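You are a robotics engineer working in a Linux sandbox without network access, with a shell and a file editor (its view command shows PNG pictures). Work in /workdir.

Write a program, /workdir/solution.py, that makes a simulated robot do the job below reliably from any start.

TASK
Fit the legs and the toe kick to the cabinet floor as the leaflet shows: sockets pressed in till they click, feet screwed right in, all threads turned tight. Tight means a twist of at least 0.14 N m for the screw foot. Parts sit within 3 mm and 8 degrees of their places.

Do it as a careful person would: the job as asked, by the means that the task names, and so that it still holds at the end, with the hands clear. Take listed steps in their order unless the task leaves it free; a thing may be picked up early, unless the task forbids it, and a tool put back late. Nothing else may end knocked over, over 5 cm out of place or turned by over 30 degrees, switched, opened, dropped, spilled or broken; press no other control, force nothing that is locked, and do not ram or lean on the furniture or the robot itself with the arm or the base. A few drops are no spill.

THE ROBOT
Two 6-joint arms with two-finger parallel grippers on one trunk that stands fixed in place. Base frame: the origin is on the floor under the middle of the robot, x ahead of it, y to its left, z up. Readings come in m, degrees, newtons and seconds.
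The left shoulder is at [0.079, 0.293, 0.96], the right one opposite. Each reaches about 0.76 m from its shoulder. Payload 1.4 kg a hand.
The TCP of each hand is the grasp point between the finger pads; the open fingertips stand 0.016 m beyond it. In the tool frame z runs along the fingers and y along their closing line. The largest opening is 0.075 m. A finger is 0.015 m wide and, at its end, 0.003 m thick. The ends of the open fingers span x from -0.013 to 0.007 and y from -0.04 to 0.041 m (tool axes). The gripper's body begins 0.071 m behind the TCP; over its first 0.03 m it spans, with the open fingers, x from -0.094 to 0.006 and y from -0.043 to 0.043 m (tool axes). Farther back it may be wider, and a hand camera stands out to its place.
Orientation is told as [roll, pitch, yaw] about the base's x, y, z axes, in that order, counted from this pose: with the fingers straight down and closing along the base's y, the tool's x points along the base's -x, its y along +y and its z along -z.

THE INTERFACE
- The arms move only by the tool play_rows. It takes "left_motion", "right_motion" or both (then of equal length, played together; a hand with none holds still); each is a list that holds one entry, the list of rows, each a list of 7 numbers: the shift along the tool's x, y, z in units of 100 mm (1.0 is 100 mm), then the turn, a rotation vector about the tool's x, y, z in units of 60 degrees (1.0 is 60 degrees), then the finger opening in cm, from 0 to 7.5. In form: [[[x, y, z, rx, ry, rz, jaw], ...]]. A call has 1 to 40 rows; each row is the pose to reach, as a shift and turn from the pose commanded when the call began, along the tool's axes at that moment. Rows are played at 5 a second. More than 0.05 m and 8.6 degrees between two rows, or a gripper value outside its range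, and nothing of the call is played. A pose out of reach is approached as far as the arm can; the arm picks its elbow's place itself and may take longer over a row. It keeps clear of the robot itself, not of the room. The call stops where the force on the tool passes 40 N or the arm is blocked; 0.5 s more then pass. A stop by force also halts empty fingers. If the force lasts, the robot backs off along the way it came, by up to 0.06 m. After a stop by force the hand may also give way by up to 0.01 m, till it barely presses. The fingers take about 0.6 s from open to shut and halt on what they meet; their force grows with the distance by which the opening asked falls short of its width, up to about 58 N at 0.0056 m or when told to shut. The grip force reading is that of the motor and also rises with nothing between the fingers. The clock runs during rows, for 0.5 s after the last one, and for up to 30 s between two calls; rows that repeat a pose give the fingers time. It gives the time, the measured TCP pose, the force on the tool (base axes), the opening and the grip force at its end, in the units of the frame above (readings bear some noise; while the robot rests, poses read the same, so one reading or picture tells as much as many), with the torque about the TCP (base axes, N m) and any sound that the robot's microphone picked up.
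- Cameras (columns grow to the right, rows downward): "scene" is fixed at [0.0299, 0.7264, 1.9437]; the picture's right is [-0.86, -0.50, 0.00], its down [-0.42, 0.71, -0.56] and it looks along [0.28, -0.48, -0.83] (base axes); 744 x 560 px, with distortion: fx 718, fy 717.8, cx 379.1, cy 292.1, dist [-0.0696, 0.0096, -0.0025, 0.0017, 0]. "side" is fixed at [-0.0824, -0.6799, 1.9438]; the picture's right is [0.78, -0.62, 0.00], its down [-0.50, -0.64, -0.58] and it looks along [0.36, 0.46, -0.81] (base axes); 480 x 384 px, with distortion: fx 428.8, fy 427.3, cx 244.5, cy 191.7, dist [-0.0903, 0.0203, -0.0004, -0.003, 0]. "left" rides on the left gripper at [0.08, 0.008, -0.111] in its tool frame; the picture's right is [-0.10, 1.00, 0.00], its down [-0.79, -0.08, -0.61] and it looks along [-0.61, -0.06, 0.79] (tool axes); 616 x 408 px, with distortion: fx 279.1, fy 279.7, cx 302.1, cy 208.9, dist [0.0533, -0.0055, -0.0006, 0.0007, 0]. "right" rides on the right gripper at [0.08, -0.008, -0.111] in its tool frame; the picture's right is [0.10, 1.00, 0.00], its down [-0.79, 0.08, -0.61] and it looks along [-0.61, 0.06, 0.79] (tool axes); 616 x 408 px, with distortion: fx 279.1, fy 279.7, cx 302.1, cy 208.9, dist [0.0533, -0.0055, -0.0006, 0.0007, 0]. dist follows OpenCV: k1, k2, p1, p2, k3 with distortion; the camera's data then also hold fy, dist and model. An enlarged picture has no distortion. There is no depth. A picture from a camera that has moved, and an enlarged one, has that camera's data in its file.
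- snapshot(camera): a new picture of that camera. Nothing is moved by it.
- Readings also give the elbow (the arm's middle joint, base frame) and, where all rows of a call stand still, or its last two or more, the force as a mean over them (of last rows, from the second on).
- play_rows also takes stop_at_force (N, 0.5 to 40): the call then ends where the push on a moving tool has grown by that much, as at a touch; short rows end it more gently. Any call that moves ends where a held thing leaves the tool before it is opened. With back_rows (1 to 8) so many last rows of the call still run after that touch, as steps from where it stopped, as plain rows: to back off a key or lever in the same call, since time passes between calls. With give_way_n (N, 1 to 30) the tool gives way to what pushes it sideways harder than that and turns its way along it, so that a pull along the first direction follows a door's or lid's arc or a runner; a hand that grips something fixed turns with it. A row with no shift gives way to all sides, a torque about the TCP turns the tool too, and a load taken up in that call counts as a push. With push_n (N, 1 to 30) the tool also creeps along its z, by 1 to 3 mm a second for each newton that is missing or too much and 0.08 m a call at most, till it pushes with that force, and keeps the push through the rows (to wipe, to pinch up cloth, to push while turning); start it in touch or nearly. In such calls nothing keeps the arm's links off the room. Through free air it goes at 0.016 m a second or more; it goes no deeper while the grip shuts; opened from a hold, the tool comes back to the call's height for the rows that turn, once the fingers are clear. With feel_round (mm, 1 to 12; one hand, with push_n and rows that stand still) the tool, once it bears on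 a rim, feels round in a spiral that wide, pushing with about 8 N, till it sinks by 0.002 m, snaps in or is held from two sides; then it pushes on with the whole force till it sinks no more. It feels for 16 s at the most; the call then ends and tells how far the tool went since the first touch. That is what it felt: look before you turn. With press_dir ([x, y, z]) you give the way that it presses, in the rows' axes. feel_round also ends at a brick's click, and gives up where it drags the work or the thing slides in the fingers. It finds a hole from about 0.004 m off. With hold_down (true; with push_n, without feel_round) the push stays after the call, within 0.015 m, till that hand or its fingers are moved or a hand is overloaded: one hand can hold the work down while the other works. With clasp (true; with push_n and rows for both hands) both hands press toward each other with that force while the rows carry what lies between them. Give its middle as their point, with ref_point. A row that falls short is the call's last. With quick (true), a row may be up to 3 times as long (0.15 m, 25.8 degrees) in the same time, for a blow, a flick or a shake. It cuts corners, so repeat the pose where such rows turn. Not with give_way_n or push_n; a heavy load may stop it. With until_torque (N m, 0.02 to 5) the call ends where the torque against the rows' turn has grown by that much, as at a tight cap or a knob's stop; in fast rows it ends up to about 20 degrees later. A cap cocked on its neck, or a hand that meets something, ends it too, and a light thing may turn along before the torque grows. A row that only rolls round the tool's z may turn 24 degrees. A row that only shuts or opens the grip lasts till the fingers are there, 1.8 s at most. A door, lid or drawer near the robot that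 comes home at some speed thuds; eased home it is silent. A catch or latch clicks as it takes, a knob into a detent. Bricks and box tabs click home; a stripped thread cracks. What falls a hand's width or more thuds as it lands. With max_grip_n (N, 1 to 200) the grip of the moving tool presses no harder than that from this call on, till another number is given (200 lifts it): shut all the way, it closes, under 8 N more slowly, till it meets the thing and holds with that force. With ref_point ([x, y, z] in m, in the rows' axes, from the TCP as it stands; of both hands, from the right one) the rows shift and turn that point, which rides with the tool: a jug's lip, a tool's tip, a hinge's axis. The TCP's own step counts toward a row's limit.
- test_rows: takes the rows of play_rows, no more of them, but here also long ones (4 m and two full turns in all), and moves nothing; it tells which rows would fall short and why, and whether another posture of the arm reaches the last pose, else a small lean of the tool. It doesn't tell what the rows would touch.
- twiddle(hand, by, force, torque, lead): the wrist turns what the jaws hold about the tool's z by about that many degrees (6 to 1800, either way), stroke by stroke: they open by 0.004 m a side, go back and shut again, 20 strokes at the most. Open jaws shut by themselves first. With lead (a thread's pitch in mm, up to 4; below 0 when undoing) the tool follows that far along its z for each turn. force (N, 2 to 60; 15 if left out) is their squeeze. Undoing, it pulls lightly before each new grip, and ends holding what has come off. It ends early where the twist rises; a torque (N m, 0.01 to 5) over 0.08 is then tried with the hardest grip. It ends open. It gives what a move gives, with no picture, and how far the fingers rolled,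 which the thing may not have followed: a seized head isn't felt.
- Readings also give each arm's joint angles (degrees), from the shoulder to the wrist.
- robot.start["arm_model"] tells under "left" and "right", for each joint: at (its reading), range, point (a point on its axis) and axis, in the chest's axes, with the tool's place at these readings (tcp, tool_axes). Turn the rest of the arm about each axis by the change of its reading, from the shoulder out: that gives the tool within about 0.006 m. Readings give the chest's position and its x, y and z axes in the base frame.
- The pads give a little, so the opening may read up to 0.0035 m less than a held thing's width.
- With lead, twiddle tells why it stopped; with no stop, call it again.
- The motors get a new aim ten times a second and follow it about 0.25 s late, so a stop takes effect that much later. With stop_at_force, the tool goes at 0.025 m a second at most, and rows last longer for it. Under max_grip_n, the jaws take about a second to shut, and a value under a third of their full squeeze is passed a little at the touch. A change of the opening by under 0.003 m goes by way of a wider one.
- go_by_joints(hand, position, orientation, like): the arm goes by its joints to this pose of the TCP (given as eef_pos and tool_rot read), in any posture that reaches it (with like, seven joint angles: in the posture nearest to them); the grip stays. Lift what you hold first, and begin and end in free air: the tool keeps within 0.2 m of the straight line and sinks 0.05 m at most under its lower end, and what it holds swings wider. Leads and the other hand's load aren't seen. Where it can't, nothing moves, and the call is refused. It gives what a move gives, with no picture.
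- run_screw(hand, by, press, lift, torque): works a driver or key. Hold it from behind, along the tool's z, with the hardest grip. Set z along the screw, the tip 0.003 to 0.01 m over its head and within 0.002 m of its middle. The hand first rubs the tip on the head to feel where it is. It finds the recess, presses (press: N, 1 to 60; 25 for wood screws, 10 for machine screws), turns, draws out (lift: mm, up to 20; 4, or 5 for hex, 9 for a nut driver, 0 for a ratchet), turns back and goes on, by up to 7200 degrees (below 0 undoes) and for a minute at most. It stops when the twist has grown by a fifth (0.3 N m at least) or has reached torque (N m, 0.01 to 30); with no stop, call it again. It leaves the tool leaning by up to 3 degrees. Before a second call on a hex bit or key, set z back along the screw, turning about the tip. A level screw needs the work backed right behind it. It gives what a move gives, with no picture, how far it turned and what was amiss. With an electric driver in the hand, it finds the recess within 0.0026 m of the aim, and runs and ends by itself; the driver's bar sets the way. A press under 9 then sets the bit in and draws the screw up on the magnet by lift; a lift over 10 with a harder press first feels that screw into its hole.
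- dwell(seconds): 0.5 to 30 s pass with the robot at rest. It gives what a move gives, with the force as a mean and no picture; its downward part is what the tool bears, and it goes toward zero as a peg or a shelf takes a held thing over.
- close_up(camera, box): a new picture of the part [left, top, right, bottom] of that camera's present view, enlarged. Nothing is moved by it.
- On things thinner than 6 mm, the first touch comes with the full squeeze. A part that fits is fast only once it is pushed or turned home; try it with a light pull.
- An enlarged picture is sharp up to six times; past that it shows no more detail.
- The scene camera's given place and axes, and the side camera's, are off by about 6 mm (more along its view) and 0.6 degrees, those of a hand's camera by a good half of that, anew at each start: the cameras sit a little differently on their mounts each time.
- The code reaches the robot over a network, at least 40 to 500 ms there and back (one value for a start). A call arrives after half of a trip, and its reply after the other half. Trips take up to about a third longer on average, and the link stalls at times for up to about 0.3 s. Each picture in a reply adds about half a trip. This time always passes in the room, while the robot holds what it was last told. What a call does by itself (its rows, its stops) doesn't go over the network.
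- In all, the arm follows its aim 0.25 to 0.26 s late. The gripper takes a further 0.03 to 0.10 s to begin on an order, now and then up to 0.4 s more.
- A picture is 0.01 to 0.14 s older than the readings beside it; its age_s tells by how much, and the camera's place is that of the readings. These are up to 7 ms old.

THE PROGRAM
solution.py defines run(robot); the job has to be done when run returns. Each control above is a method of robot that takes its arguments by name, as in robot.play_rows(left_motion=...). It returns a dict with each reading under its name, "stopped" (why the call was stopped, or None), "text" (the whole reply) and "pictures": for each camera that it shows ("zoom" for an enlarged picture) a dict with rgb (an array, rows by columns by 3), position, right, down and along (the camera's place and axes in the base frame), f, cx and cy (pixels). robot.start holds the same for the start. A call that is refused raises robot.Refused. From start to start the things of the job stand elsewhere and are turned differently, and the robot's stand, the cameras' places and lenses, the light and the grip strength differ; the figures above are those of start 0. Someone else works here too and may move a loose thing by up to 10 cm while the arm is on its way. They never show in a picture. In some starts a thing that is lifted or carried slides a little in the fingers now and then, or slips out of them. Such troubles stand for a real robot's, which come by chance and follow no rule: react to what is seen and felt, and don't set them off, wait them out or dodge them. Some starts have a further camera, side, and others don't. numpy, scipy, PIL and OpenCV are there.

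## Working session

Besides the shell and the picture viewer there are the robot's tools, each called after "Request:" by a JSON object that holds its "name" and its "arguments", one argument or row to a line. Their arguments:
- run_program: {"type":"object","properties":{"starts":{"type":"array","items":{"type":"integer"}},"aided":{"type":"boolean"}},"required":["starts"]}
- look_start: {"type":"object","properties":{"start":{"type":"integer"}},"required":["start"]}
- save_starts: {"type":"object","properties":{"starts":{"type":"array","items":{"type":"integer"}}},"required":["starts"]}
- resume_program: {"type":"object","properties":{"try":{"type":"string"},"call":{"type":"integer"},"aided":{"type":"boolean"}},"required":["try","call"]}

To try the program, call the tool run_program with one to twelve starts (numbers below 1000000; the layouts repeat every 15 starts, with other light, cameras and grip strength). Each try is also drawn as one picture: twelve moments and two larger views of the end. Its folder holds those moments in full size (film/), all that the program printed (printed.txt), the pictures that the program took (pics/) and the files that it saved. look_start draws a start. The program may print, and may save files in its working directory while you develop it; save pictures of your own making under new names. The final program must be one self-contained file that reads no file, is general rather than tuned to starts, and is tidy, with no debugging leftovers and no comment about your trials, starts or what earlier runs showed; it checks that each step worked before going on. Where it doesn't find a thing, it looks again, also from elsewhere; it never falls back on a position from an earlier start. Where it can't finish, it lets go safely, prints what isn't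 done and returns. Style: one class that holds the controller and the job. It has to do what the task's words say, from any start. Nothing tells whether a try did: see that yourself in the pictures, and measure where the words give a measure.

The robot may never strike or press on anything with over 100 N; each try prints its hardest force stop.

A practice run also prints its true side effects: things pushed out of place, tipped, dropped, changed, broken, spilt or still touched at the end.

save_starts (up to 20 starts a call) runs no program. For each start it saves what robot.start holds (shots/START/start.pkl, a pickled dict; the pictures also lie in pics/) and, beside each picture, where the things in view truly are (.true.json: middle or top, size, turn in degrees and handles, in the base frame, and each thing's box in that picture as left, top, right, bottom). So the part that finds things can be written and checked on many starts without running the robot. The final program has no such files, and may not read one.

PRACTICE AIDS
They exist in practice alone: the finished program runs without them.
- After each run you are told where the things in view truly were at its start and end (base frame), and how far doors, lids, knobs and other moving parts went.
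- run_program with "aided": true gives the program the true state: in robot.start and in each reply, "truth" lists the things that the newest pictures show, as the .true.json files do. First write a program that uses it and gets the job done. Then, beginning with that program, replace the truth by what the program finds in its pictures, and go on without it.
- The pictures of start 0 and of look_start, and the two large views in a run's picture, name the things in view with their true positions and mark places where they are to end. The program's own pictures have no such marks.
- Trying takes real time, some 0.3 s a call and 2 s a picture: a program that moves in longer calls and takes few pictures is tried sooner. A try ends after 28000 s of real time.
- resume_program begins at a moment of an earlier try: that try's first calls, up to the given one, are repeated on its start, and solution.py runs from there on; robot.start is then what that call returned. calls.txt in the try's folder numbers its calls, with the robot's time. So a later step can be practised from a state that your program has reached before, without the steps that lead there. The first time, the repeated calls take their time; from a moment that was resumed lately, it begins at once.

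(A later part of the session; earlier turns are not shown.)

```bash
cd /workdir && cat src/f_plan.py
```

```text
# -------------------------------------------------------------------------------------------------- planning
# The hand and the arm are balls (x, y, z, radius) that must keep clear of the things and of the robot itself.

def lattice(x, y, z, step):
    sides = (np.linspace(low, high, 1 + int(np.ceil((high - low) / step))) for low, high in (x, y, z))
    return np.array([(*point, 0.0) for point in itertools.product(*sides)]) * MM


FINGER_BALLS = np.vstack([lattice((near, far), (0, thick), (z, z), 30) for z, near, far, thick in (
    (16, -10, 4, 3), (5, -13, 5, 5.5), (-5, -16, 6, 8), (-20, -25, 7, 14), (-35, -35, 7, 20), (-56, -100, 8, 29))])
BODY_BALLS = np.vstack([lattice((-94, 6), (-43, 43), (-101, -62), 40), lattice((-30, 6), (-12, 12), (-62, -62), 18),
                        np.array([(-44, 0, -125, 30), (-44, 0, -166, 40), *((x, 0, -124, 8) for x in (20, 45, 70))]) * MM])
CAMERA_BALLS = lattice((-13, 13), (-13, 13), (-26, 0), 26)
SLAB = np.array([(-0.16, -0.435, 0.79), (0.16, 0.435, 0.86)])

# A grasp is a yaw and a pitch in the thing's own axes, with the TCP a short or a longer way back from the thing's axis.
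YAWS = np.arange(24) * 15 * DEG
PITCHES = np.r_[-180:-30:10, -30:80:5, 80:180:10] * DEG
BACKS = np.array([5 * MM, 11.5 * MM])
PAD = np.array([-3 * MM, 0, 0])  # the middle of the finger pads in the tool's axes
SPARE = 18 * MM  # how much wider than a thing the fingers open
RISE = 45 * MM  # how far over a place the hand arrives and leaves
HOVER = 25 * MM  # how far over its leg a part is aimed
STAGING = 14.0  # the cost of setting a thing down and taking it anew
MOST_SETBACKS, MOST_STEPS = 30, 90
# Looks at the floor's holes: the hand's turn and pitch (degrees), and how far back from the middle and how high it is.
CALIBRATION = ((0, 0, 0.06, 0.20), (-65, 0, 0.05, 0.17), (-30, 22, 0.13, 0.19), (0, 38, 0.16, 0.17), (30, 22, 0.13, 0.19),
               (65, 0, 0.05, 0.17), (10, 8, 0.03, 0.15), (-15, 15, 0.1, 0.22), (20, 30, 0.18, 0.22), (-40, 8, 0.08, 0.2),
               (45, 10, 0.08, 0.2), (0, 25, 0.12, 0.15))


def hand_balls(arm, gap):
    finger = FINGER_BALLS + (0, gap / 2, 0, 0)
    return np.vstack([finger, finger * (1, -1, 1, 1), BODY_BALLS, np.c_[carry(arm.mount, CAMERA_BALLS[:, :3]), np.zeros(8)]])


def load_balls(load):
    points = load.kind.shape.edges[:, :3]
    points = carry(load.grip, points[np.linspace(0, len(points) - 1, 150).astype(int)])
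    return np.c_[points, np.zeros(len(points))]


def from_rod(points, start, end):
    start, way = start[..., None, :], (end - start)[..., None, :]
    share = np.clip(((points - start) * way).sum(-1) / (way * way).sum(-1), 0, 1)
    return np.linalg.norm(points - start - share[..., None] * way, axis=-1)


def own_clearance(arm, joints, balls):
    """How near the balls come to the robot's slab, and to the arm's own foot and upper part."""
    links, poses = arm.links, forward(arm.links, joints)
    clear = np.full(len(joints), 30 * MM)
    near = poses[:, 0, 3] < SLAB[1, 0] + np.abs(balls[:, :3]).max() + 30 * MM
    points, elbow = carry(poses[near], balls[:, :3]), arm_points(links, joints[near])[0]
    slab = np.linalg.norm(np.maximum(np.maximum(SLAB[0] - points, points - SLAB[1]), 0), axis=-1)
    foot = from_rod(points, links.base - 0.1 * UP, links.base) - 46 * MM
    upper = from_rod(points, links.base + links.shoulder * unit((elbow - links.base) * (1, 1, 0)), elbow) - 43 * MM
    clear[near] = (np.min([slab, foot, upper], 0) - balls[:, 3]).min(1, initial=30 * MM)
    return clear


def clearance(arm, joints, balls, bodies):
    """How near the balls, the wrist and the forearm come to some bodies."""
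    elbow, pitch, wrist = (carry(true_stand(arm, arm.errors), point) for point in arm_points(arm.links, joints))
    motor = wrist + 70 * MM * unit(np.cross(wrist - pitch, np.cross(UP, pitch - elbow)))
    links = np.stack([motor, *(pitch + (elbow - pitch) * share for share in (0, 0.2, 0.4, 0.6))], 1)
    points = np.concatenate([carry(true_pose(arm, joints), balls[:, :3]), links], 1)
    radii = np.r_[balls[:, 3], [40 * MM] * 5]
    thin = radii < 10 * MM
    return np.minimum((distances(points[:, thin], bodies, 38 * MM) - radii[thin]).min(1),
                      (distances(points[:, ~thin], bodies, 70 * MM) - radii[~thin]).min(1))


def pose_costs(arm, poses, gap, bodies, rise=RISE, askew=8 * DEG, margin=(1 * MM, 0.0)):
    """How awkward it is for a hand to come down onto each pose; infinite where it can't, or closes too far askew."""
    costs = np.full(len(poses), np.inf)
    fits = np.nonzero((poses[:, 2, 2] < -0.2) & (np.abs(poses[:, 2, 1]) < np.sin(askew)))[0]
    (joints, room), (raised, more_room) = (joints_for(arm, shift(z=z) @ poses[fits]) for z in (0, rise))
    room = np.minimum(room, more_room)
    fits, joints, raised, room = (column[room > margin[1]] for column in (fits, joints, raised, room))
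    if len(fits):
        balls = hand_balls(arm, gap)
        own = np.minimum(own_clearance(arm, joints, balls), own_clearance(arm, raised, balls))
        clear = np.minimum(clearance(arm, joints, balls, bodies), own - 4 * MM)
        cost = (np.maximum(10 * MM - clear, 0) / (2.5 * MM)) ** 2 + (np.maximum(8 * DEG - room, 0) / (4 * DEG)) ** 2
        cost += (np.maximum(25 * MM - own, 0) / (9 * MM)) ** 2
        cost += 0.5 * joints[:, 5] ** 2 + 2 * joints[:, 4] ** 2 + 2 * (np.pi - lean(poses[fits])) ** 2
        costs[fits] = np.where(clear > margin[0], cost + 10 * (len(arm.sightings) < 5), np.inf)
    return costs


def in_sight(arm, poses, point, bodies):
    """Whether the hand's camera, with the hand at each pose, sees a point past the bodies that don't lie right at it."""
    cameras, seen = (poses @ arm.mount)[:, :3, 3], np.ones(len(poses), bool)
    for shape, pose in bodies:
        if seen.any() and 6 * MM < distances(point[None], [(shape, pose)], 0.15)[0] < 0.15:
            seen &= ~hidden(cameras, point, shape.solids, pose, 4 * MM)
    return seen


def grasp_poses(place, yaw, pitch, back):
    return tool_pose(place, yaw, pitch) @ rigid(place=-PAD - np.multiply.outer(back, UP))


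def closes_freely(kind, poses, width):
    """Whether the hand, at these poses in a thing's axes, can close on it without meeting it anywhere else."""
    balls = np.vstack([(FINGER_BALLS + (0, (width + spare) / 2, 0, 0)) * (1, side, 1, 1)
                       for spare in (9 * MM, SPARE) for side in (1, -1)] + [BODY_BALLS])
    clear = distances(carry(poses, balls[:, :3]), [(kind.shape, np.eye(4))]) - balls[:, 3] * (balls[:, 3] < 10 * MM)
    return clear.min(-1, initial=1) > 3 * MM


@lru_cache(None)
def grasps(name):
    """The grasps of a kind of thing by yaw, pitch and depth, and what speaks against each."""
    kind = KINDS[name]
    yaw, pitch, back = np.meshgrid(YAWS, PITCHES, BACKS, indexing="ij")
    poses = grasp_poses(kind.grip * UP, yaw, pitch, back)
    square_on = np.abs(wrap(yaw, np.pi / 2)) < DEG if name == "socket" else True
    liking = {"tube": 28 * DEG, "clip": 10 * DEG}.get(name, 0.0)
    costs = 3 * (back > BACKS[0]) + 1.5 * (pitch - liking) ** 2 + 6 * (name == "tube") * (np.abs(pitch) < 17 * DEG)
    return poses, np.where(closes_freely(kind, poses, kind.width) & square_on, costs, np.inf)


def grasp_table(arms, kind, pose, bodies, rise=RISE):
    """The costs of all grasps of a thing at a pose, by arm, yaw, pitch and depth."""
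    poses, costs = grasps(kind.name)
    usable = np.isfinite(costs)
    table = np.full((len(arms), *costs.shape), np.inf, np.float32)
    for number, arm in enumerate(arms):
        table[number][usable] = pose_costs(arm, pose @ poses[usable], kind.width + SPARE, bodies, rise) + costs[usable] / 2
        fits = np.isfinite(table[number])
        seen = in_sight(arm, shift(z=rise) @ pose @ poses[fits], carry(pose, [kind.middle * UP])[0], bodies)
        table[number][fits] += np.where(seen, 0, np.inf)
    return table


def stretched_grasp(arms, thing, bodies, random):
    """The best of many grasps by the very fingertips, or by a clip's tab, which reach farther than the others but
    only serve to bring a thing nearer."""
    kind, choices = thing.kind, []
    holds = [(kind.grip * UP, kind.width, np.pi)] + [((-35.7 * MM, 0, 11 * MM), 21.4 * MM, 12 * DEG)] * (kind.name == "clip")
    for (place, width, swing), arm in itertools.product(holds, arms):
        yaw, pitch, back, up = random.uniform((-swing, -np.pi, 5 * MM, -3 * MM), (swing, np.pi, 23 * MM, 2 * MM), (20000, 4)).T
        yaw = yaw - 0.8 * wrap(yaw, np.pi / 2) * (kind.name == "socket")
        poses = grasp_poses(place + up[:, None] * UP, yaw, pitch, back)
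        fits = np.nonzero((joints_for(arm, thing.pose @ poses)[1] > 0) & (np.abs((thing.pose @ poses)[:, 2, 1]) < 0.14))[0][:900]
        fits = fits[closes_freely(kind, poses[fits], width)]
        fits = fits[in_sight(arm, shift(z=RISE) @ thing.pose @ poses[fits], middle_of(thing), bodies)]
        costs = pose_costs(arm, thing.pose @ poses[fits], width + SPARE, bodies) + (back[fits] / (7 * MM)) ** 2 + 3 * STAGING
        choices += [SimpleNamespace(cost=cost, arm=arm, pose=pose, width=width, firm=False) for cost, pose in zip(costs, poses[fits])]
    return min(choices, key=lambda choice: choice.cost, default=SimpleNamespace(cost=np.inf))


def like_turns(kind):
    """Turns about its own axis that leave a thing as it is."""
    return spin(2, YAWS[::len(YAWS) // (kind.turns or len(YAWS))])


def folded(kind, table):
    """A table for a thing that may take any of its like turns; it is shorter by the yaws that are then the same."""
    return table.reshape(len(table), len(like_turns(kind)), -1, *table.shape[2:]).min(1)


def staging_costs(direct, tables, risks):
    """Given the cost of going straight to a goal from each grasp, and the tables of some resting poses, the least cost
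    onward from each grasp, and from each of the resting poses."""
    held, resting_costs = direct, np.zeros(len(tables))
    for _ in range(3):
        resting_costs = (tables + held).min((1, 2, 3, 4)) + STAGING + risks
        held = np.minimum(direct, (tables + resting_costs[:, None, None, None, None]).min(0))
    return held, resting_costs


def way_up(links, joints, height, outward):
    """Joint angles along a line that takes the hand higher. It draws in where the arm would be too short, and moves
    out by a share of the height where the hand is near the arm's foot."""
    offset = arm_points(links, joints)[1] - links.base
    heights = np.linspace(0, height, 1 + int(np.ceil(height / 0.04)))[1:, None]
    out, up = np.hypot(*offset[:2]), offset[2] + heights
    span = links.upper + links.fore - (15 * MM if outward else 5 * MM)
    longest = np.sqrt(np.maximum(span ** 2 - up ** 2, 0.08)) + links.shoulder
    wanted = np.clip(out, np.minimum(out + outward * heights, 0.28), longest)
    raised = backward(links, rigid(place=(wanted / out - 1) * offset * (1, 1, 0) + heights * UP) @ forward(links, joints))[0]
    return np.vstack([joints, np.clip(raised, links.limits[:, 0] + DEG, links.limits[:, 1] - DEG)])


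def through(corners, step=2 * DEG):
    """Joint angles along straight lines through the corners."""
    return np.vstack([corners[0], *(np.linspace(a, b, 2 + int(np.abs(b - a).max() / step))[1:] for a, b in zip(corners, corners[1:]))])


def find_route(arm, start, end, balls, bodies):
    """The stretches (corners in joint space) of a way that keeps well clear of everything, or as clear as may be; else None."""
    lifts = [(0, 0), *itertools.product((0.03, 0.06, 0.1, 0.15, 0.2), (0, 1))]
    ups, downs = ([(lift[0], way_up(arm.links, joints, *lift)) for lift in lifts] for joints in (start, end))
    routes = []
    for (a, up), (b, down) in itertools.product(ups, downs):
        routes.append((a + b + 0.3 * abs(a - b), [up, [up[-1], down[-1]], down[::-1]]))
        for share in (0.5, 0.0, 1.0) if a == b > 0.09 else ():
            hub = start + (end - start) * share
            hub[1:5] = np.array([5, 90, 70, 0]) * DEG
            routes.append((1 + a, [up, [up[-1], hub, down[-1]], down[::-1]]))
    best, least = None, 14 * MM
    for _, stretches in sorted(routes, key=lambda route: route[0]):
        path = np.vstack([through(stretch) for stretch in stretches])
        clear = np.minimum(clearance(arm, path, balls, bodies), own_clearance(arm, path, balls) + 12 * MM)
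        poses = forward(arm.links, path)
        wanted = np.minimum(np.minimum(*(clear[n] - 2 * MM + 0.25 * apart(poses, poses[n]) for n in (0, -1))), 26 * MM)
        lack = (wanted - clear).max()
        if lack < least and clear.min() > min(clear[0], clear[-1], 12 * MM) - 2 * MM:
            best, least = [stretch for stretch in stretches if len(stretch) > 1], lack - 1 * MM
            if lack <= 0:
                break
    return best


def staging_spots(bodies, grounds, reserved, count=16):
    """Free, even places on the bench, the holders and the floor, well apart, none near the reserved ones."""
    places = np.mgrid[-0.15:0.26:0.015, -0.465:0.47:0.015, 0:1].reshape(3, -1).T
    places[:, 2] = ground_height(places, grounds)
    ring = np.c_[disc(72, 12) * MM, np.zeros(12)]
    even = (ground_height((places[:, None] + ring).reshape(-1, 3), grounds).reshape(-1, 12) == places[:, 2:]).all(1)
    standing = [(shape, pose) for shape, pose in bodies if all(shape is not ground for ground in (BENCH, FLOOR, HOLDER))]
    free = np.where(even, distances(places + 12 * MM * UP, standing, 0.09), 0)
    pockets = [(pocket, 45 * MM) for shape, pose in grounds if shape is HOLDER for pocket in carry(pose, POCKETS)]
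    for place, reach in (*reserved, *pockets):
        free[np.linalg.norm(places[:, :2] - place[:2], axis=1) < reach] = 0
    spots = []
    while len(spots) < count and free.max() > 42 * MM:
        spots.append(places[(free - 0.02 * np.linalg.norm(places, axis=1) * (free > 0)).argmax()])
        free[np.linalg.norm(places - spots[-1], axis=1) < 75 * MM] = 0
    return spots
```

```bash
cd /workdir && cat src/j_control.py
```

```text
class CabinetFitter:
    """The controller of both arms, and the job. A step that goes wrong raises RuntimeError."""

    def __init__(self, robot):
        self.robot = robot
        self.reading = robot.start
        self.clicked = False
        self.lenses = {name: make_view(picture) for name, picture in robot.start["pictures"].items()}
        self.stands = {name: lens.pose for name, lens in self.lenses.items() if name not in HANDS}
        self.arms = [self.make_arm(hand) for hand in HANDS]
        self.fixtures = {"bench": (BENCH, np.eye(4))}
        self.loose = []
        self.fitted = {}  # by the kind's name and the leg
        self.tight = set()
        self.kick_hung = False
        self.doubts = []  # places where a close look didn't find what a survey had
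        self.floor_seen = None
        self.ready = self.surveyed = False
        self.setbacks = 0
        self.random = np.random.default_rng(0)

    # ------------------------------------------------------------------------------------------ controller

    def make_arm(self, hand):
        """aim is where the joints should be, trail how far they stay behind an order, sent the last order."""
        links = arm_links(self.reading["arm_model"][hand], np.array(self.reading["chest position"]))
        read = self.read_pose(hand)
        joints = backward(links, read)[0]
        return SimpleNamespace(
            name=hand, links=links, stand=shift(z=-BENCH_HEIGHT), errors=np.zeros(30), sightings=[],
            mount=inverse(read) @ self.lenses[hand].pose, joints=joints, aim=joints, sent=joints, trail=np.zeros(6),
            play=np.zeros(6), gap=OPEN, load=None)

    def read_pose(self, hand):
        axes = Rotation.from_euler("xyz", self.reading[f"{hand}_tool_rot"], degrees=True).as_matrix()
        return rigid(axes @ FINGERS_DOWN, self.reading[f"{hand}_eef_pos"])

    def note_joints(self, arm, joints):
        arm.play = np.clip(arm.play + (joints - arm.joints) / (0.15 * DEG), -1, 1)
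        arm.joints = joints

    def call(self, control, **arguments):
        """Calls a control that moves; tells why it stopped or fell short, or None."""
        self.reading = getattr(self.robot, control)(**arguments)
        self.clicked |= "snap" in str(self.reading.get("heard"))
        for arm in self.arms:
            self.note_joints(arm, backward(arm.links, self.read_pose(arm.name))[0])
        return self.reading["stopped"] or next((key for key in self.reading if "out of reach" in key), None)

    def pose(self, arm):
        return true_pose(arm, arm.joints, arm.play)

    def load_pose(self, arm):
        return self.pose(arm) @ arm.load.grip

    def width(self, arm):
        return self.reading[f"{arm.name}_finger_gap"]

    def row_lengths(self, arm, path):
        """The steps of a path of joint angles as shares of what one row may take."""
        poses = forward(arm.links, path)
        steps = to_twist(inverse(poses[:-1]) @ poses[1:])
        return np.max([np.linalg.norm(steps[:, :3], axis=1) / (45 * MM), np.linalg.norm(steps[:, 3:], axis=1) / (7.8 * DEG),
                       np.abs(np.diff(path, axis=0)).max(1) / (12 * DEG)], 0)

    def play(self, arm, path, **options):
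        """Plays a path of joint angles, one row each, in as few calls as may be. Tells why it stopped, or None."""
        corners = np.vstack([arm.sent, np.clip(path + arm.trail, *(arm.links.limits + (0.3 * DEG, -0.3 * DEG)).T)])
        parts = np.ceil(self.row_lengths(arm, corners) / (2.9 if options.get("quick") else 1.04) + 1e-6).astype(int)
        orders = np.vstack([np.linspace(a, b, count + 1)[1:] for a, b, count in zip(corners, corners[1:], parts)])
        for part in np.split(orders, range(40, len(orders), 40)):
            twists = to_twist(inverse(forward(arm.links, arm.sent)) @ forward(arm.links, part))
            rows = np.c_[twists[:, :3] * 10, twists[:, 3:] / (60 * DEG), np.full(len(part), arm.gap * 100)]
            start = arm.sent
            for joints in part:
                moved = np.abs(joints - start) > 1.5 * DEG
                arm.play, start = np.where(moved, np.sign(joints - start), arm.play), np.where(moved, joints, start)
            arm.joints = np.where(start == arm.sent, arm.joints, start - arm.play * DEG)
            stopped = self.call("play_rows", **{f"{arm.name}_motion": [rows.round(6).tolist()]}, **options)
            arm.aim, arm.sent = part[-1] - arm.trail, part[-1]
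            if stopped:
                arm.aim, arm.sent, arm.trail = arm.joints, arm.joints, np.zeros(6)
                return stopped
        return None

    def follow(self, arm, path, **options):
        """Plays a path that nothing should stop, and comes to rest."""
        stopped = self.play(arm, np.vstack([path, path[-1]]), **options)
        if stopped:
            raise RuntimeError(f"the {arm.name} arm was stopped: {stopped}")

    def rows_along(self, arm, corners, speed=1.0):
        """Joint angles, a row apart, along straight lines in joint space through the corners."""
        fine = through(corners, DEG)
        cost = np.r_[0, np.cumsum(self.row_lengths(arm, fine) / speed + 1e-9)]
        pace = np.ones(int(np.ceil(cost[-1])) + (cost[-1] > 1))
        pace[[0, -1]] = 0.5
        marks = np.cumsum(pace) / pace.sum() * cost[-1]
        return np.stack([np.interp(marks, cost, column) for column in fine.T], 1)

    def move(self, arm, pose, speed=0.6):
        """Takes the TCP along a straight line to a pose."""
        start = true_pose(arm, arm.aim)
        line = joints_for(arm, blend(start, pose, np.linspace(0, 1, 2 + int(apart(start, pose) / (10 * MM)))[1:]))[0]
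        self.follow(arm, self.rows_along(arm, [arm.aim, *line], speed))

    def travel(self, arm, joints, blind=False):
        """Takes an arm round everything to some joint angles; blind, also round things that aren't known yet."""
        for other in self.arms:
            if other is not arm and not np.array_equal(joints, self.park_joints(arm)):
                self.park(other, blind)
        balls = hand_balls(arm, self.width(arm) if arm.load else max(self.width(arm), arm.gap))
        balls = np.vstack([balls, load_balls(arm.load)]) if arm.load else balls
        route = find_route(arm, arm.aim, joints, balls, self.bodies() + [(BENCH, shift(z=0.1))] * blind)
        if route is None:
            raise RuntimeError(f"there is no clear way for the {arm.name} arm")
        arm.trail = self.leaning(arm, UP * (KICK_WEIGHT if arm.load and arm.load.kind.large else 0), self.pose(arm)[:3, 3])
        self.follow(arm, np.vstack([self.rows_along(arm, stretch, 0.8 if arm.load else 1.0) for stretch in route]))

    def park_joints(self, arm):
        return np.array([np.sign(arm.links.base[1]) * 62, -12, 112, 70, 0, 0]) * DEG

    def park(self, arm, blind=False):
        if np.abs(arm.aim - self.park_joints(arm)).max() > 3 * DEG:
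            self.travel(arm, self.park_joints(arm), blind)

    def renew_order(self, arm):
        """Orders the present aim outright: rows count from the last order, which a stop leaves uncertain."""
        pose = forward(arm.links, arm.aim)
        angles = Rotation.from_matrix(pose[:3, :3] @ FINGERS_DOWN).as_euler("xyz", degrees=True)
        self.call("go_by_joints", hand=arm.name, position=pose[:3, 3].tolist(), orientation=angles.tolist(),
                  like=list(self.reading[f"{arm.name}_joint angles"]))
        arm.sent, arm.trail = arm.aim, np.zeros(6)

    def trim(self, arm, share=1.0):
        """Takes up how far the joints stand from their aim in free air, for the next orders."""
        arm.trail = arm.trail + share * (arm.aim - arm.joints)

    def settle(self, arm, within, tries=2):
        """Works off the joints' friction until the TCP stands where it is aimed. Tells how far off it stays."""
        for _ in range(tries):
            if apart(self.pose(arm), true_pose(arm, arm.aim)) > within:
                self.trim(arm, 0.8)
                self.play(arm, arm.aim[None])
        return apart(self.pose(arm), true_pose(arm, arm.aim))

    def leaning(self, arm, force, point, torque=(0.0, 0.0, 0.0)):
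        """How far the joints' aim has to lie ahead of them so that the hand bears on a point with this force."""
        lever = point - self.pose(arm)[:3, 3]
        load = np.r_[force @ arm.stand[:3, :3], (torque + np.cross(lever, force)) @ arm.stand[:3, :3]]
        return load @ jacobian(arm.links, arm.joints) / STIFFNESS

    def set_gap(self, arm, gap, **options):
        arm.gap = min(gap, OPEN)
        self.play(arm, (arm.sent - arm.trail)[None], **options)

    # --------------------------------------------------------------------------------------------- cameras

    def camera_pose(self, name):
        if name in self.stands:
            return self.stands[name]
        arm = self.arms[HANDS.index(name)]
        return self.pose(arm) @ arm.mount @ from_twist(arm.errors[MOUNT])

    def photo(self, name, points=None, margin=0.15):
        """A picture with the best known pose of its camera; enlarged about the points where some are given."""
        lens = self.lenses[name]
        if points is None:
            picture = self.robot.snapshot(camera=name)["pictures"][name]
        else:
            pixels = np.clip(project(lens, points, self.camera_pose(name)), 0, lens.size - 1)
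            share = np.clip(((pixels.max(0) - pixels.min(0)) / lens.size).max() * (1 + 2 * margin), 1 / 6, 1)
            half = lens.size * share / 2
            middle = np.clip((pixels.max(0) + pixels.min(0)) / 2, half, lens.size - half)
            window = [int(round(value)) for value in (*(middle - half), *(middle + half))]
            picture = self.robot.close_up(camera=name, box=window)["pictures"]["zoom"]
        view = make_view(picture)
        view.name = name
        if name in HANDS:
            arm = self.arms[HANDS.index(name)]
            self.note_joints(arm, backward(arm.links, view.pose @ inverse(arm.mount))[0])
            view.screens = finger_screens(self.pose(arm), self.width(arm))
        view.pose = self.camera_pose(name)
        return view

    def find_floor(self):
        """Finds the cabinet floor by its holes in the fixed cameras, and refers all cameras and arms to it."""
        found = {}
        for name in self.stands:
            for tiles in ([None], [carry(shift(0.25, y, BENCH_HEIGHT), TILE) for y in (-0.3, 0.0, 0.3)]):
                views = [self.photo(name, tile, 0) for tile in tiles]
                spots = np.vstack([on_plane(view.pose, rays(view, dark_spots(view, view.focal[0] * 9 * MM)),
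                                            BENCH_HEIGHT + FLOOR_TOP) for view in views])
                floor = match_pattern(spots[np.hypot(spots[:, 0], spots[:, 1]) < 0.9])
                if floor is not None:
                    found[name] = floor @ shift(z=BENCH_HEIGHT)
                    break
        stands, floors = {}, list(found.values())
        for name in list(self.stands) if found else ():
            given = self.stands[name]
            self.stands[name] = inverse(found.get(name, floors[0])) @ given
            view = self.photo(name, HOLES, 0.3)
            width = view.focal[0] * 8 * MM / np.linalg.norm(view.pose[:3, 3])
            fit = pose_from_holes(view, dark_spots(view, width), view.pose, np.r_[[12 * MM] * 3, [1 * DEG] * 3], 2 * width)
            self.stands[name] = given
            if fit and fit.count >= 6:
                stands[name] = fit.pose
        if not stands:
            raise RuntimeError("the cabinet floor wasn't found")
        self.stands = stands
        for arm in self.arms:
            arm.stand = inverse(blend(floors[0], floors[-1], 0.5))

    def learn(self, arm, fit):
        """Adds a measured pose of the hand's camera to what is known of the arm's errors."""
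        slack = np.diag(np.r_[[0.35 * MM] * 3, [0.07 * DEG] * 3] ** 2)
        weight = np.linalg.cholesky(np.linalg.inv(fit.covariance + slack)).T
        arm.sightings.append((arm.joints, arm.play, inverse(fit.pose), weight))
        joints, play, seen, weights = (np.array(column) for column in zip(*arm.sightings))

        def misses(scaled):
            errors = scaled * ERROR_SPREAD
            cameras = true_pose(arm, joints, play, errors) @ arm.mount @ from_twist(errors[MOUNT])
            return np.r_[(weights @ to_twist(seen @ cameras)[..., None]).ravel(), scaled]

        arm.errors = least_squares(misses, arm.errors / ERROR_SPREAD, loss="soft_l1", f_scale=2.0, max_nfev=12).x * ERROR_SPREAD

    def sight_holes(self, arm):
        """Measures the pose of a hand's camera by the floor's holes, if it sees enough of them."""
        view = self.photo(arm.name)
        spots = dark_spots(view, view.focal[0] * 8 * MM / max(view.pose[2, 3] - FLOOR_TOP, 0.1))
        fit = None
        if len(arm.sightings) > 2:
            fit = pose_from_holes(view, spots, view.pose, np.r_[[5 * MM] * 3, [1 * DEG] * 3], view.focal[0] * 1.5 * DEG)
        if (fit is None or fit.count < 8) and len(spots) >= 8:
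            fit = search_holes(view, spots, self.pose(arm))
        if fit and fit.count >= 6:
            self.learn(arm, fit)

    def calibrate(self, arm):
        """Learns an arm's errors from looks at the floor in different postures; more of them where some fail."""
        base = carry(arm.stand, [arm.links.base])[0]
        for number, (turn, pitch, back, height) in enumerate(CALIBRATION):
            if number >= 7 and len(arm.sightings) >= 6:
                break
            yaw = np.arctan2(-base[1], -base[0]) + turn * DEG
            place = np.array([-back * np.cos(yaw), -back * np.sin(yaw), height])
            steps = np.arange(-0.15, 0.25, 0.01)
            poses = tool_pose(place + np.outer(steps, np.r_[unit(base[:2] - place[:2]), 0]), yaw, pitch * DEG)
            costs = pose_costs(arm, poses, OPEN, [(LEAFLET_ROOM, shift(x=-20 * MM) @ self.fixtures["leaflet"][1])], 0)
            if np.isfinite(costs).any():
                try:
                    self.travel(arm, joints_for(arm, poses[(costs + 25 * np.abs(steps)).argmin()])[0], blind=True)
                except RuntimeError:
                    self.renew_order(arm)
                self.sight_holes(arm)
```

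```bash
cd /workdir && cat src/k_survey.py src/l_handle.py
```

```text
    # ---------------------------------------------------------------------------------- what is on the bench

    def things(self, name):
        return [thing for thing in self.loose if thing.kind.name == name]

    def known(self):
        return [*self.loose, *self.fitted.values()]

    def missing(self, name):
        return KINDS[name].count - sum(thing.kind.name == name for thing in self.known())

    def open_legs(self, name):
        return [leg for leg in (FRONT_LEGS if name == "clip" else range(len(LEGS))) if (name, leg) not in self.fitted]

    def screens(self, *without):
        return [(thing.kind.shape, thing.pose) for thing in self.known() if all(thing is not other for other in without)]

    def bodies(self, *without):
        return [*self.fixtures.values(), (FLOOR, np.eye(4)), *self.screens(*without)]

    def grounds(self):
        return [(FLOOR, np.eye(4)), *((HOLDER, holder.pose) for holder in self.things("holder"))]

    def forget(self, thing):
        self.loose = [other for other in self.loose if other is not thing]

    def find_leaflet(self):
        views = [self.photo(name, carry(shift(0.3), TILE), 0) for name in self.stands]
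        spread = np.r_[np.array([8, 15, 1]) * MM, np.array([0.1, 0.5, 0.4]) * DEG]
        fits = [fit_shape(views, LEAFLET, shift(x, y), spread, starts=2)
                for x in np.arange(0.27, 0.35, 0.025) for y in np.arange(-0.12, 0.13, 0.04)]
        best = max(filter(None, fits), key=lambda fit: fit.score, default=None)
        sure = best and best.score > 0.55
        self.fixtures["leaflet"] = (LEAFLET_ROOM, best.pose if sure else shift(0.28))

    def follow_floor(self):
        """Measures where the floor lies now, and refers everything to that."""
        views = [self.photo(name, FLOOR.corners, 0.25) for name in self.stands]
        fit = fit_shape(views, FLOOR, np.eye(4), resting_spread(np.eye(4), 4 * MM, 0.1 * MM, 1 * DEG, 0, 0.02 * DEG), self.screens())
        if not fit or fit.score < SURE:
            fits = [one for view in views for one in search_view(view, KINDS["floor"], (0,), (-0.15, 0.15, -0.15, 0.15), [], [], 4)]
            fits = [fit_shape(views, FLOOR, level(*one.pose[:2, 3], 0, heading(one.pose)),
                              resting_spread(np.eye(4), 2 * MM, 0.1 * MM, 0.5 * DEG, 0, 0.02 * DEG)) for one in fits]
            fit = max(filter(None, [fit, *fits]), key=lambda one: one.score, default=None)
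        if not fit or fit.score < LIKELY:
            return
        floor = level(*fit.pose[:2, 3], 0, heading(fit.pose))
        self.floor_seen = floor if self.floor_seen is None else self.floor_seen
        back = self.floor_seen @ inverse(floor)
        if np.abs(carry(back, HOLES) - HOLES).max() > 1 * MM:
            self.stands = {name: back @ pose for name, pose in self.stands.items()}
            self.fixtures = {name: (shape, back @ pose) for name, (shape, pose) in self.fixtures.items()}
            for arm in self.arms:
                arm.stand = back @ arm.stand
            for thing in self.loose:
                thing.pose = thing.pose if ground_height(thing.pose[None, :3, 3], self.grounds()[:1])[0] else back @ thing.pose

    def refit(self, views, thing, sideways):
        """The fit of a resting thing near where it is thought to be, or None if the views don't show it there."""
        spread = resting_spread(thing.pose, sideways, 2 * MM, (1.5 if thing.kind.large else 5) * DEG,
                                20 * DEG * (thing.kind.name == "tube"))
        fit = fit_shape(views, thing.kind.shape, thing.pose, spread, [*self.grounds()[:1], *self.screens(thing)])
        return fit if fit and fit.score > FOUND and shows_enough(fit, thing.kind, 0.5) else None

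    def accept(self, fits, score):
        for fit in sorted(fits, key=lambda one: -one.merit):
            middle = middle_of(fit)
            doubted = sum(np.linalg.norm(middle - place) < 15 * MM for place in self.doubts) > 1
            if (fit.score > score and self.missing(fit.kind.name) > 0 and not doubted
                    and not overlaps(fit.kind, middle[None], self.known())[0]):
                self.loose.append(SimpleNamespace(kind=fit.kind, pose=fit.pose))

    def spot_things(self, views):
        """Looks in the views for what is missing: the large things first, then upright parts, then fallen ones."""
        fits = []
        for names, tilts, score in ((("holder", "toe kick"), slice(1), FOUND), (LEG_PARTS, slice(1), SURE),
                                    (LEG_PARTS, slice(1, None), LIKELY)):
            for view, name in itertools.product(views, names):
                if self.missing(name) and KINDS[name].tilts[tilts]:
                    fits += search_view(view, KINDS[name], KINDS[name].tilts[tilts], BENCH_AREA, self.grounds(),
                                        self.known(), 3 + 2 * self.missing(name))
                    self.accept(fits, CERTAIN)
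            self.accept(fits, score)

    def look_over(self, place):
        """A picture of a place on the bench from above, by the hand that gets there best; None if neither does."""
        choices = []
        for arm in self.arms:
            base = carry(arm.stand, [arm.links.base])[0]
            turn, pitch, height = np.array(list(itertools.product((0, -25, 25), range(-10, 46, 5), (0.19, 0.22, 0.25)))).T
            poses = tool_pose(height[:, None] * UP, np.arctan2(*(place - base[:2])[::-1]) + turn * DEG, pitch * DEG)
            cameras = poses @ arm.mount
            sights = cameras[:, :3, :3] @ (0, -0.3, 1)
            poses[:, :2, 3] += place - (cameras[:, :3, 3] - sights * cameras[:, 2:3, 3] / sights[:, 2:])[:, :2]
            costs = pose_costs(arm, poses, OPEN, self.bodies() + [(BENCH, shift(z=0.1))], 0) + np.abs(pitch) / 10 - height * 15
            choices.append((costs.min(), arm, poses[costs.argmin()]))
        cost, arm, pose = min(choices, key=lambda choice: choice[0])
        if np.isinf(cost):
            return None
        self.travel(arm, joints_for(arm, pose)[0], blind=True)
        return self.photo(arm.name)

    def survey(self):
        """Finds every loose thing anew: in the fixed cameras, then with the hands' cameras what those don't show."""
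        for arm in self.arms:
            self.park(arm, blind=True)
            self.renew_order(arm)
        self.follow_floor()
        views = [self.photo(name, carry(shift(y=y), TILE), 0) for y in (0.0, 0.34, -0.34) for name in self.stands]
        for thing in list(self.loose):
            fits = [fit for fit in (self.refit([view], thing, 3 * MM) for view in views) if fit and fit.score > LIKELY]
            if not fits:
                self.forget(thing)
        self.check_open_legs(views)
        self.spot_things(views)
        for place in LOOKOUTS:
            if any(self.missing(name) for name in KINDS if name != "floor"):
                view = self.look_over(np.array(place))
                self.spot_things([view] if view else [])
        for kick in self.things("toe kick") if "stand" not in self.fixtures else ():
            self.fixtures["stand"] = (STAND_SHAPE, level(*kick.pose[:2, 3], 6 * MM, heading(kick.pose)))

    def check_open_legs(self, views):
        """Finds a part that has come to rest on its leg although it wasn't seen home."""
        for name in [name for name in LEG_PARTS if self.open_legs(name)][:1]:
            kind = KINDS[name]
            for leg in self.open_legs(name):
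                yaws = YAWS if name == "clip" else YAWS[:1]
                spread = np.r_[np.array([1.5, 1.5, 3]) * MM, np.array([1, 1, 4]) * DEG]
                fits = [fit_shape(views, kind.shape, level(*LEGS[leg], kind.seat, yaw), spread, self.screens(), 1) for yaw in yaws]
                fit = max(filter(None, fits), key=lambda one: one.score, default=None)
                if fit and fit.score > LIKELY and self.missing(name):
                    self.note_on_leg(SimpleNamespace(kind=kind, pose=fit.pose), leg, 1.5 * MM)

    def note_on_leg(self, part, leg, slack):
        """Counts a part that was seen on its leg as fitted if it is low enough and turned right, else as loose."""
        kind = part.kind
        turned = kind.name == "clip" and abs(heading(part.pose)) > CLIP_SLACK
        if turned or (part.pose[2, 3] > kind.seat + slack and kind.name != "foot"):
            self.loose.append(part)
        else:
            self.fitted[kind.name, leg] = part
            part.pose = level(*(part.pose[:2, 3] if kind.name != "socket" else LEGS[leg]), kind.seat, heading(part.pose))

    # -------------------------------------------------------------------------------------- taking and leaving

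    def prospects(self, kind, tilted, fitting, without, reserved):
        """Where a part in the hand may go, with the cost from there on; and the cost onward from each grasp.

        It goes to an open leg if it is for fitting now, or to a free spot from which it is taken anew.
        """
        bodies, alike = self.bodies(*without), like_turns(kind)
        goals = np.array([level(*LEGS[leg], kind.seat) for leg in self.open_legs(kind.name)])
        goal_costs = 6.0 * (goals[:, 0, 3] < 0)
        direct = np.min([folded(kind, grasp_table(self.arms, kind, goal, bodies, kind.entry - kind.seat + HOVER)) + cost
                         for goal, cost in zip(goals, goal_costs)], 0)
        reserved = [*reserved, *((leg, 85 * MM) for leg in LEGS), *(((KICK_READY[0, 3], y), 60 * MM) for y in (-0.04, 0.04))]
        rests, tables, risks = [], [], []
        for number, spot in enumerate(staging_spots(self.bodies(), self.grounds(), reserved)):
            for tilt in kind.tilts[:2 if tilted and number < 7 else 1]:
                for yaw in YAWS[::2] if tilt else YAWS[:1]:
                    rest = level(*spot, yaw) @ resting(kind, tilt)
                    if distances(carry(shift(z=12 * MM) @ rest, kind.shape.corners), bodies).min() > 10 * MM:
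                        table = grasp_table(self.arms, kind, rest, bodies)
                        for turn in range(1 if tilt and kind.name == "socket" else direct.shape[1]):
                            rests.append(rest @ spin(2, YAWS[turn]))
                            tables.append(folded(kind, np.roll(table, -turn, 1)))
                            risks.append(6.0 * (kind.name == "tube" and not tilt))
        if not rests:
            raise RuntimeError("there is no free spot on the bench")
        held, rest_costs = staging_costs(direct, np.array(tables), np.array(risks))
        if not fitting:
            goal_costs, rest_costs = goal_costs + np.inf, np.minimum(rest_costs, 10 * STAGING)
            held = (np.array(tables) + rest_costs[:, None, None, None, None]).min(0)
        goals, rests = ((np.array(poses)[:, None] @ alike).reshape(-1, 4, 4) for poses in (goals, rests))
        return SimpleNamespace(held=np.tile(held, (1, len(alike), 1, 1)), goals=goals, rests=rests,
                               goal_costs=np.repeat(goal_costs, len(alike)), rest_costs=np.repeat(rest_costs, len(alike)))

    def rise_for(self, thing):
        """How far a thing has to be lifted to be free."""
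        on_leg = np.linalg.norm(LEGS - thing.pose[:2, 3], axis=1).min() < 10 * MM
        return max(RISE, (thing.kind.entry + HOVER - thing.pose[2, 3]) * on_leg)

    def best_grasp(self, thing, prospects, without=(), near=None):
        """The best way to take a part; where an arm is given as near, one that differs little from how that stands."""
        kind, bodies = thing.kind, self.bodies(thing, *without)
        poses = grasps(kind.name)[0]
        table = grasp_table(self.arms, kind, thing.pose, bodies, self.rise_for(thing)) + prospects.held
        table += self.random.uniform(0, min(self.setbacks, 4), table.shape[:3] + (1,))
        for number, arm in enumerate(self.arms):
            if arm is near:
                table[number] += 1.5 * (3 - np.einsum("ij,...ij", self.pose(arm)[:3, :3], (thing.pose @ poses)[..., :3, :3])) * 4
            elif near or np.abs(arm.aim - self.park_joints(arm)).max() < 3 * DEG:
                table[number] += 5 if near else 1
        best = np.unravel_index(table.argmin(), table.shape)
        grasp = SimpleNamespace(cost=table[best], arm=self.arms[best[0]], pose=poses[best[1:]], width=kind.width, firm=True)
        if np.isinf(grasp.cost) and np.isfinite(prospects.rest_costs).any():
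            grasp = stretched_grasp(self.arms, thing, bodies, self.random)
        grasp.thing, grasp.prospects = thing, prospects
        return grasp

    def plan(self, parts, fitting, without=(), reserved=()):
        """The best grasp of any of these parts of one kind, or None."""
        tilted = any(lean(part.pose) > 30 * DEG for part in parts)
        prospects = self.prospects(parts[0].kind, tilted, fitting, [*without, *parts[:len(parts) == 1]], reserved)
        best = min((self.best_grasp(part, prospects, without) for part in parts), key=lambda grasp: grasp.cost)
        return best if np.isfinite(best.cost) else None

    def look_closely(self, arm, thing):
        """Measures a resting thing anew with the camera of the hand that is over it."""
        corners = carry(thing.pose, thing.kind.shape.corners)
        fit = self.refit([self.photo(arm.name, corners, 0.3)], thing, 4 * MM)
        if not fit or fit.score < LIKELY:
            fits = (fit, self.refit([self.photo(arm.name, corners, 1.0)], thing, 10 * MM))
            fit = max(filter(None, fits), key=lambda one: one.score, default=None)
        if not fit:
            self.doubts.append(middle_of(thing))
            self.forget(thing)
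            raise RuntimeError(f"the {thing.kind.name} isn't where it was seen")
        thing.pose = fit.pose

    def go_over(self, grasp):
        grasp.arm.gap = min(grasp.width + SPARE, OPEN)
        self.travel(grasp.arm, joints_for(grasp.arm, shift(z=self.rise_for(grasp.thing)) @ grasp.thing.pose @ grasp.pose)[0])

    def fetch(self, grasp):
        """Goes to a part, looks at it, and takes it with the grasp that then seems best. Gives that grasp."""
        thing = grasp.thing
        for _ in range(3):
            self.go_over(grasp)
            arm = grasp.arm
            self.look_closely(arm, thing)
            grasp = self.best_grasp(thing, grasp.prospects, near=arm)
            if np.isinf(grasp.cost):
                raise RuntimeError(f"the {thing.kind.name} can't be reached where it lies")
            if grasp.arm is arm and np.linalg.norm(to_twist(inverse(self.pose(arm)) @ thing.pose @ grasp.pose)[3:]) < 25 * DEG:
                break
        self.go_over(grasp)
        self.close_on(grasp.arm, thing, thing.pose @ grasp.pose, grasp.width)
        self.move(grasp.arm, shift(z=self.rise_for(thing)) @ thing.pose @ grasp.pose, 0.4)
        self.regard_load(grasp.arm)
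        return grasp

    def close_on(self, arm, thing, hand, width):
        """Brings the open hand down to a pose at a thing, and grips the thing."""
        self.trim(arm)
        self.move(arm, shift(z=0.7 * RISE) @ hand)
        self.trim(arm, 0.7)
        self.move(arm, hand, 0.35)
        if self.settle(arm, 1.5 * MM) > 7 * MM:
            raise RuntimeError(f"the hand didn't get down to the {thing.kind.name}")
        self.set_gap(arm, 0, max_grip_n=200)
        self.forget(thing)
        if not -4.5 * MM < self.width(arm) - width < 2.5 * MM:
            raise RuntimeError(f"the fingers didn't close on the {thing.kind.name}")
        arm.load = SimpleNamespace(kind=thing.kind, grip=inverse(self.pose(arm)) @ thing.pose, width=self.width(arm), origin=thing.pose)

    def holds(self, arm):
        return arm.load is not None and abs(self.width(arm) - arm.load.width) < 6 * MM

    def regard_load(self, arm, also=np.zeros((0, 3))):
        """Measures how a part sits in the hand, in a picture that also shows some points. Gives that picture."""
        load = arm.load
        if not self.holds(arm):
            raise RuntimeError(f"the {load.kind.name} has left the hand")
        view = self.photo(arm.name, np.vstack([carry(self.load_pose(arm), load.kind.shape.corners), also]))
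        best = None
        for scale in (1, 3):
            fit = fit_shape([view], load.kind.shape, self.load_pose(arm), held_spread(load, scale), starts=3 * scale)
            best = fit if fit and (not best or fit.score > best.score) else best
            if best and best.score > SURE:
                break
        if not best or best.score < FOUND:
            raise RuntimeError(f"the {load.kind.name} isn't seen in the hand")
        load.grip = inverse(self.pose(arm)) @ best.pose
        return view

    def load_joints(self, arm, pose):
        """Joint angles that bring the load to a pose."""
        return joints_for(arm, pose @ inverse(arm.load.grip))[0]

    def bear(self, arm, pose, force):
        """Aims the load at a pose and bears down on it with a force."""
        order = self.load_joints(arm, pose) + self.leaning(arm, -UP * force, pose[:3, 3])
        stopped = self.play(arm, np.array([order, order]))
        if not self.holds(arm):
            raise RuntimeError(f"the {arm.load.kind.name} has left the hand")
        return stopped

    def release(self, arm, rise):
        """Eases off, opens the fingers and rises."""
        self.play(arm, arm.joints[None])
        hand, arm.load = true_pose(arm, arm.aim), None
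        self.set_gap(arm, self.width(arm) + SPARE + 2 * MM)
        self.move(arm, shift(z=rise) @ hand, 0.5)

    def best_place(self, arm, poses, costs, rise):
        """The cost and the pose of the best of some places for the load."""
        usable = np.isfinite(costs)
        costs = costs[usable] + pose_costs(arm, poses[usable] @ inverse(arm.load.grip), arm.load.width + SPARE, self.bodies(), rise, 25 * DEG)
        return (costs.min(), poses[usable][costs.argmin()]) if len(costs) else (np.inf, None)

    def set_down(self, arm, prospects):
        """Sets the load down on the best free spot, or else where it came from."""
        cost, rest = self.best_place(arm, prospects.rests, np.minimum(prospects.rest_costs, 10 * STAGING), RISE)
        rest, kind = rest if np.isfinite(cost) else arm.load.origin, arm.load.kind
        self.travel(arm, self.load_joints(arm, shift(z=RISE) @ rest))
        self.regard_load(arm)
        self.trim(arm)
        self.move(arm, shift(z=8 * MM) @ rest @ inverse(arm.load.grip), 0.4)
        self.trim(arm, 0.7)
        self.move(arm, shift(z=-1 * MM) @ rest @ inverse(arm.load.grip), 0.06)
        self.bear(arm, shift(z=-3 * MM) @ rest, 2)
        thing = SimpleNamespace(kind=kind, pose=shift(*(self.load_pose(arm) - rest)[:2, 3]) @ rest)
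        self.loose.append(thing)
        self.release(arm, RISE)
        self.look_closely(arm, thing)
```

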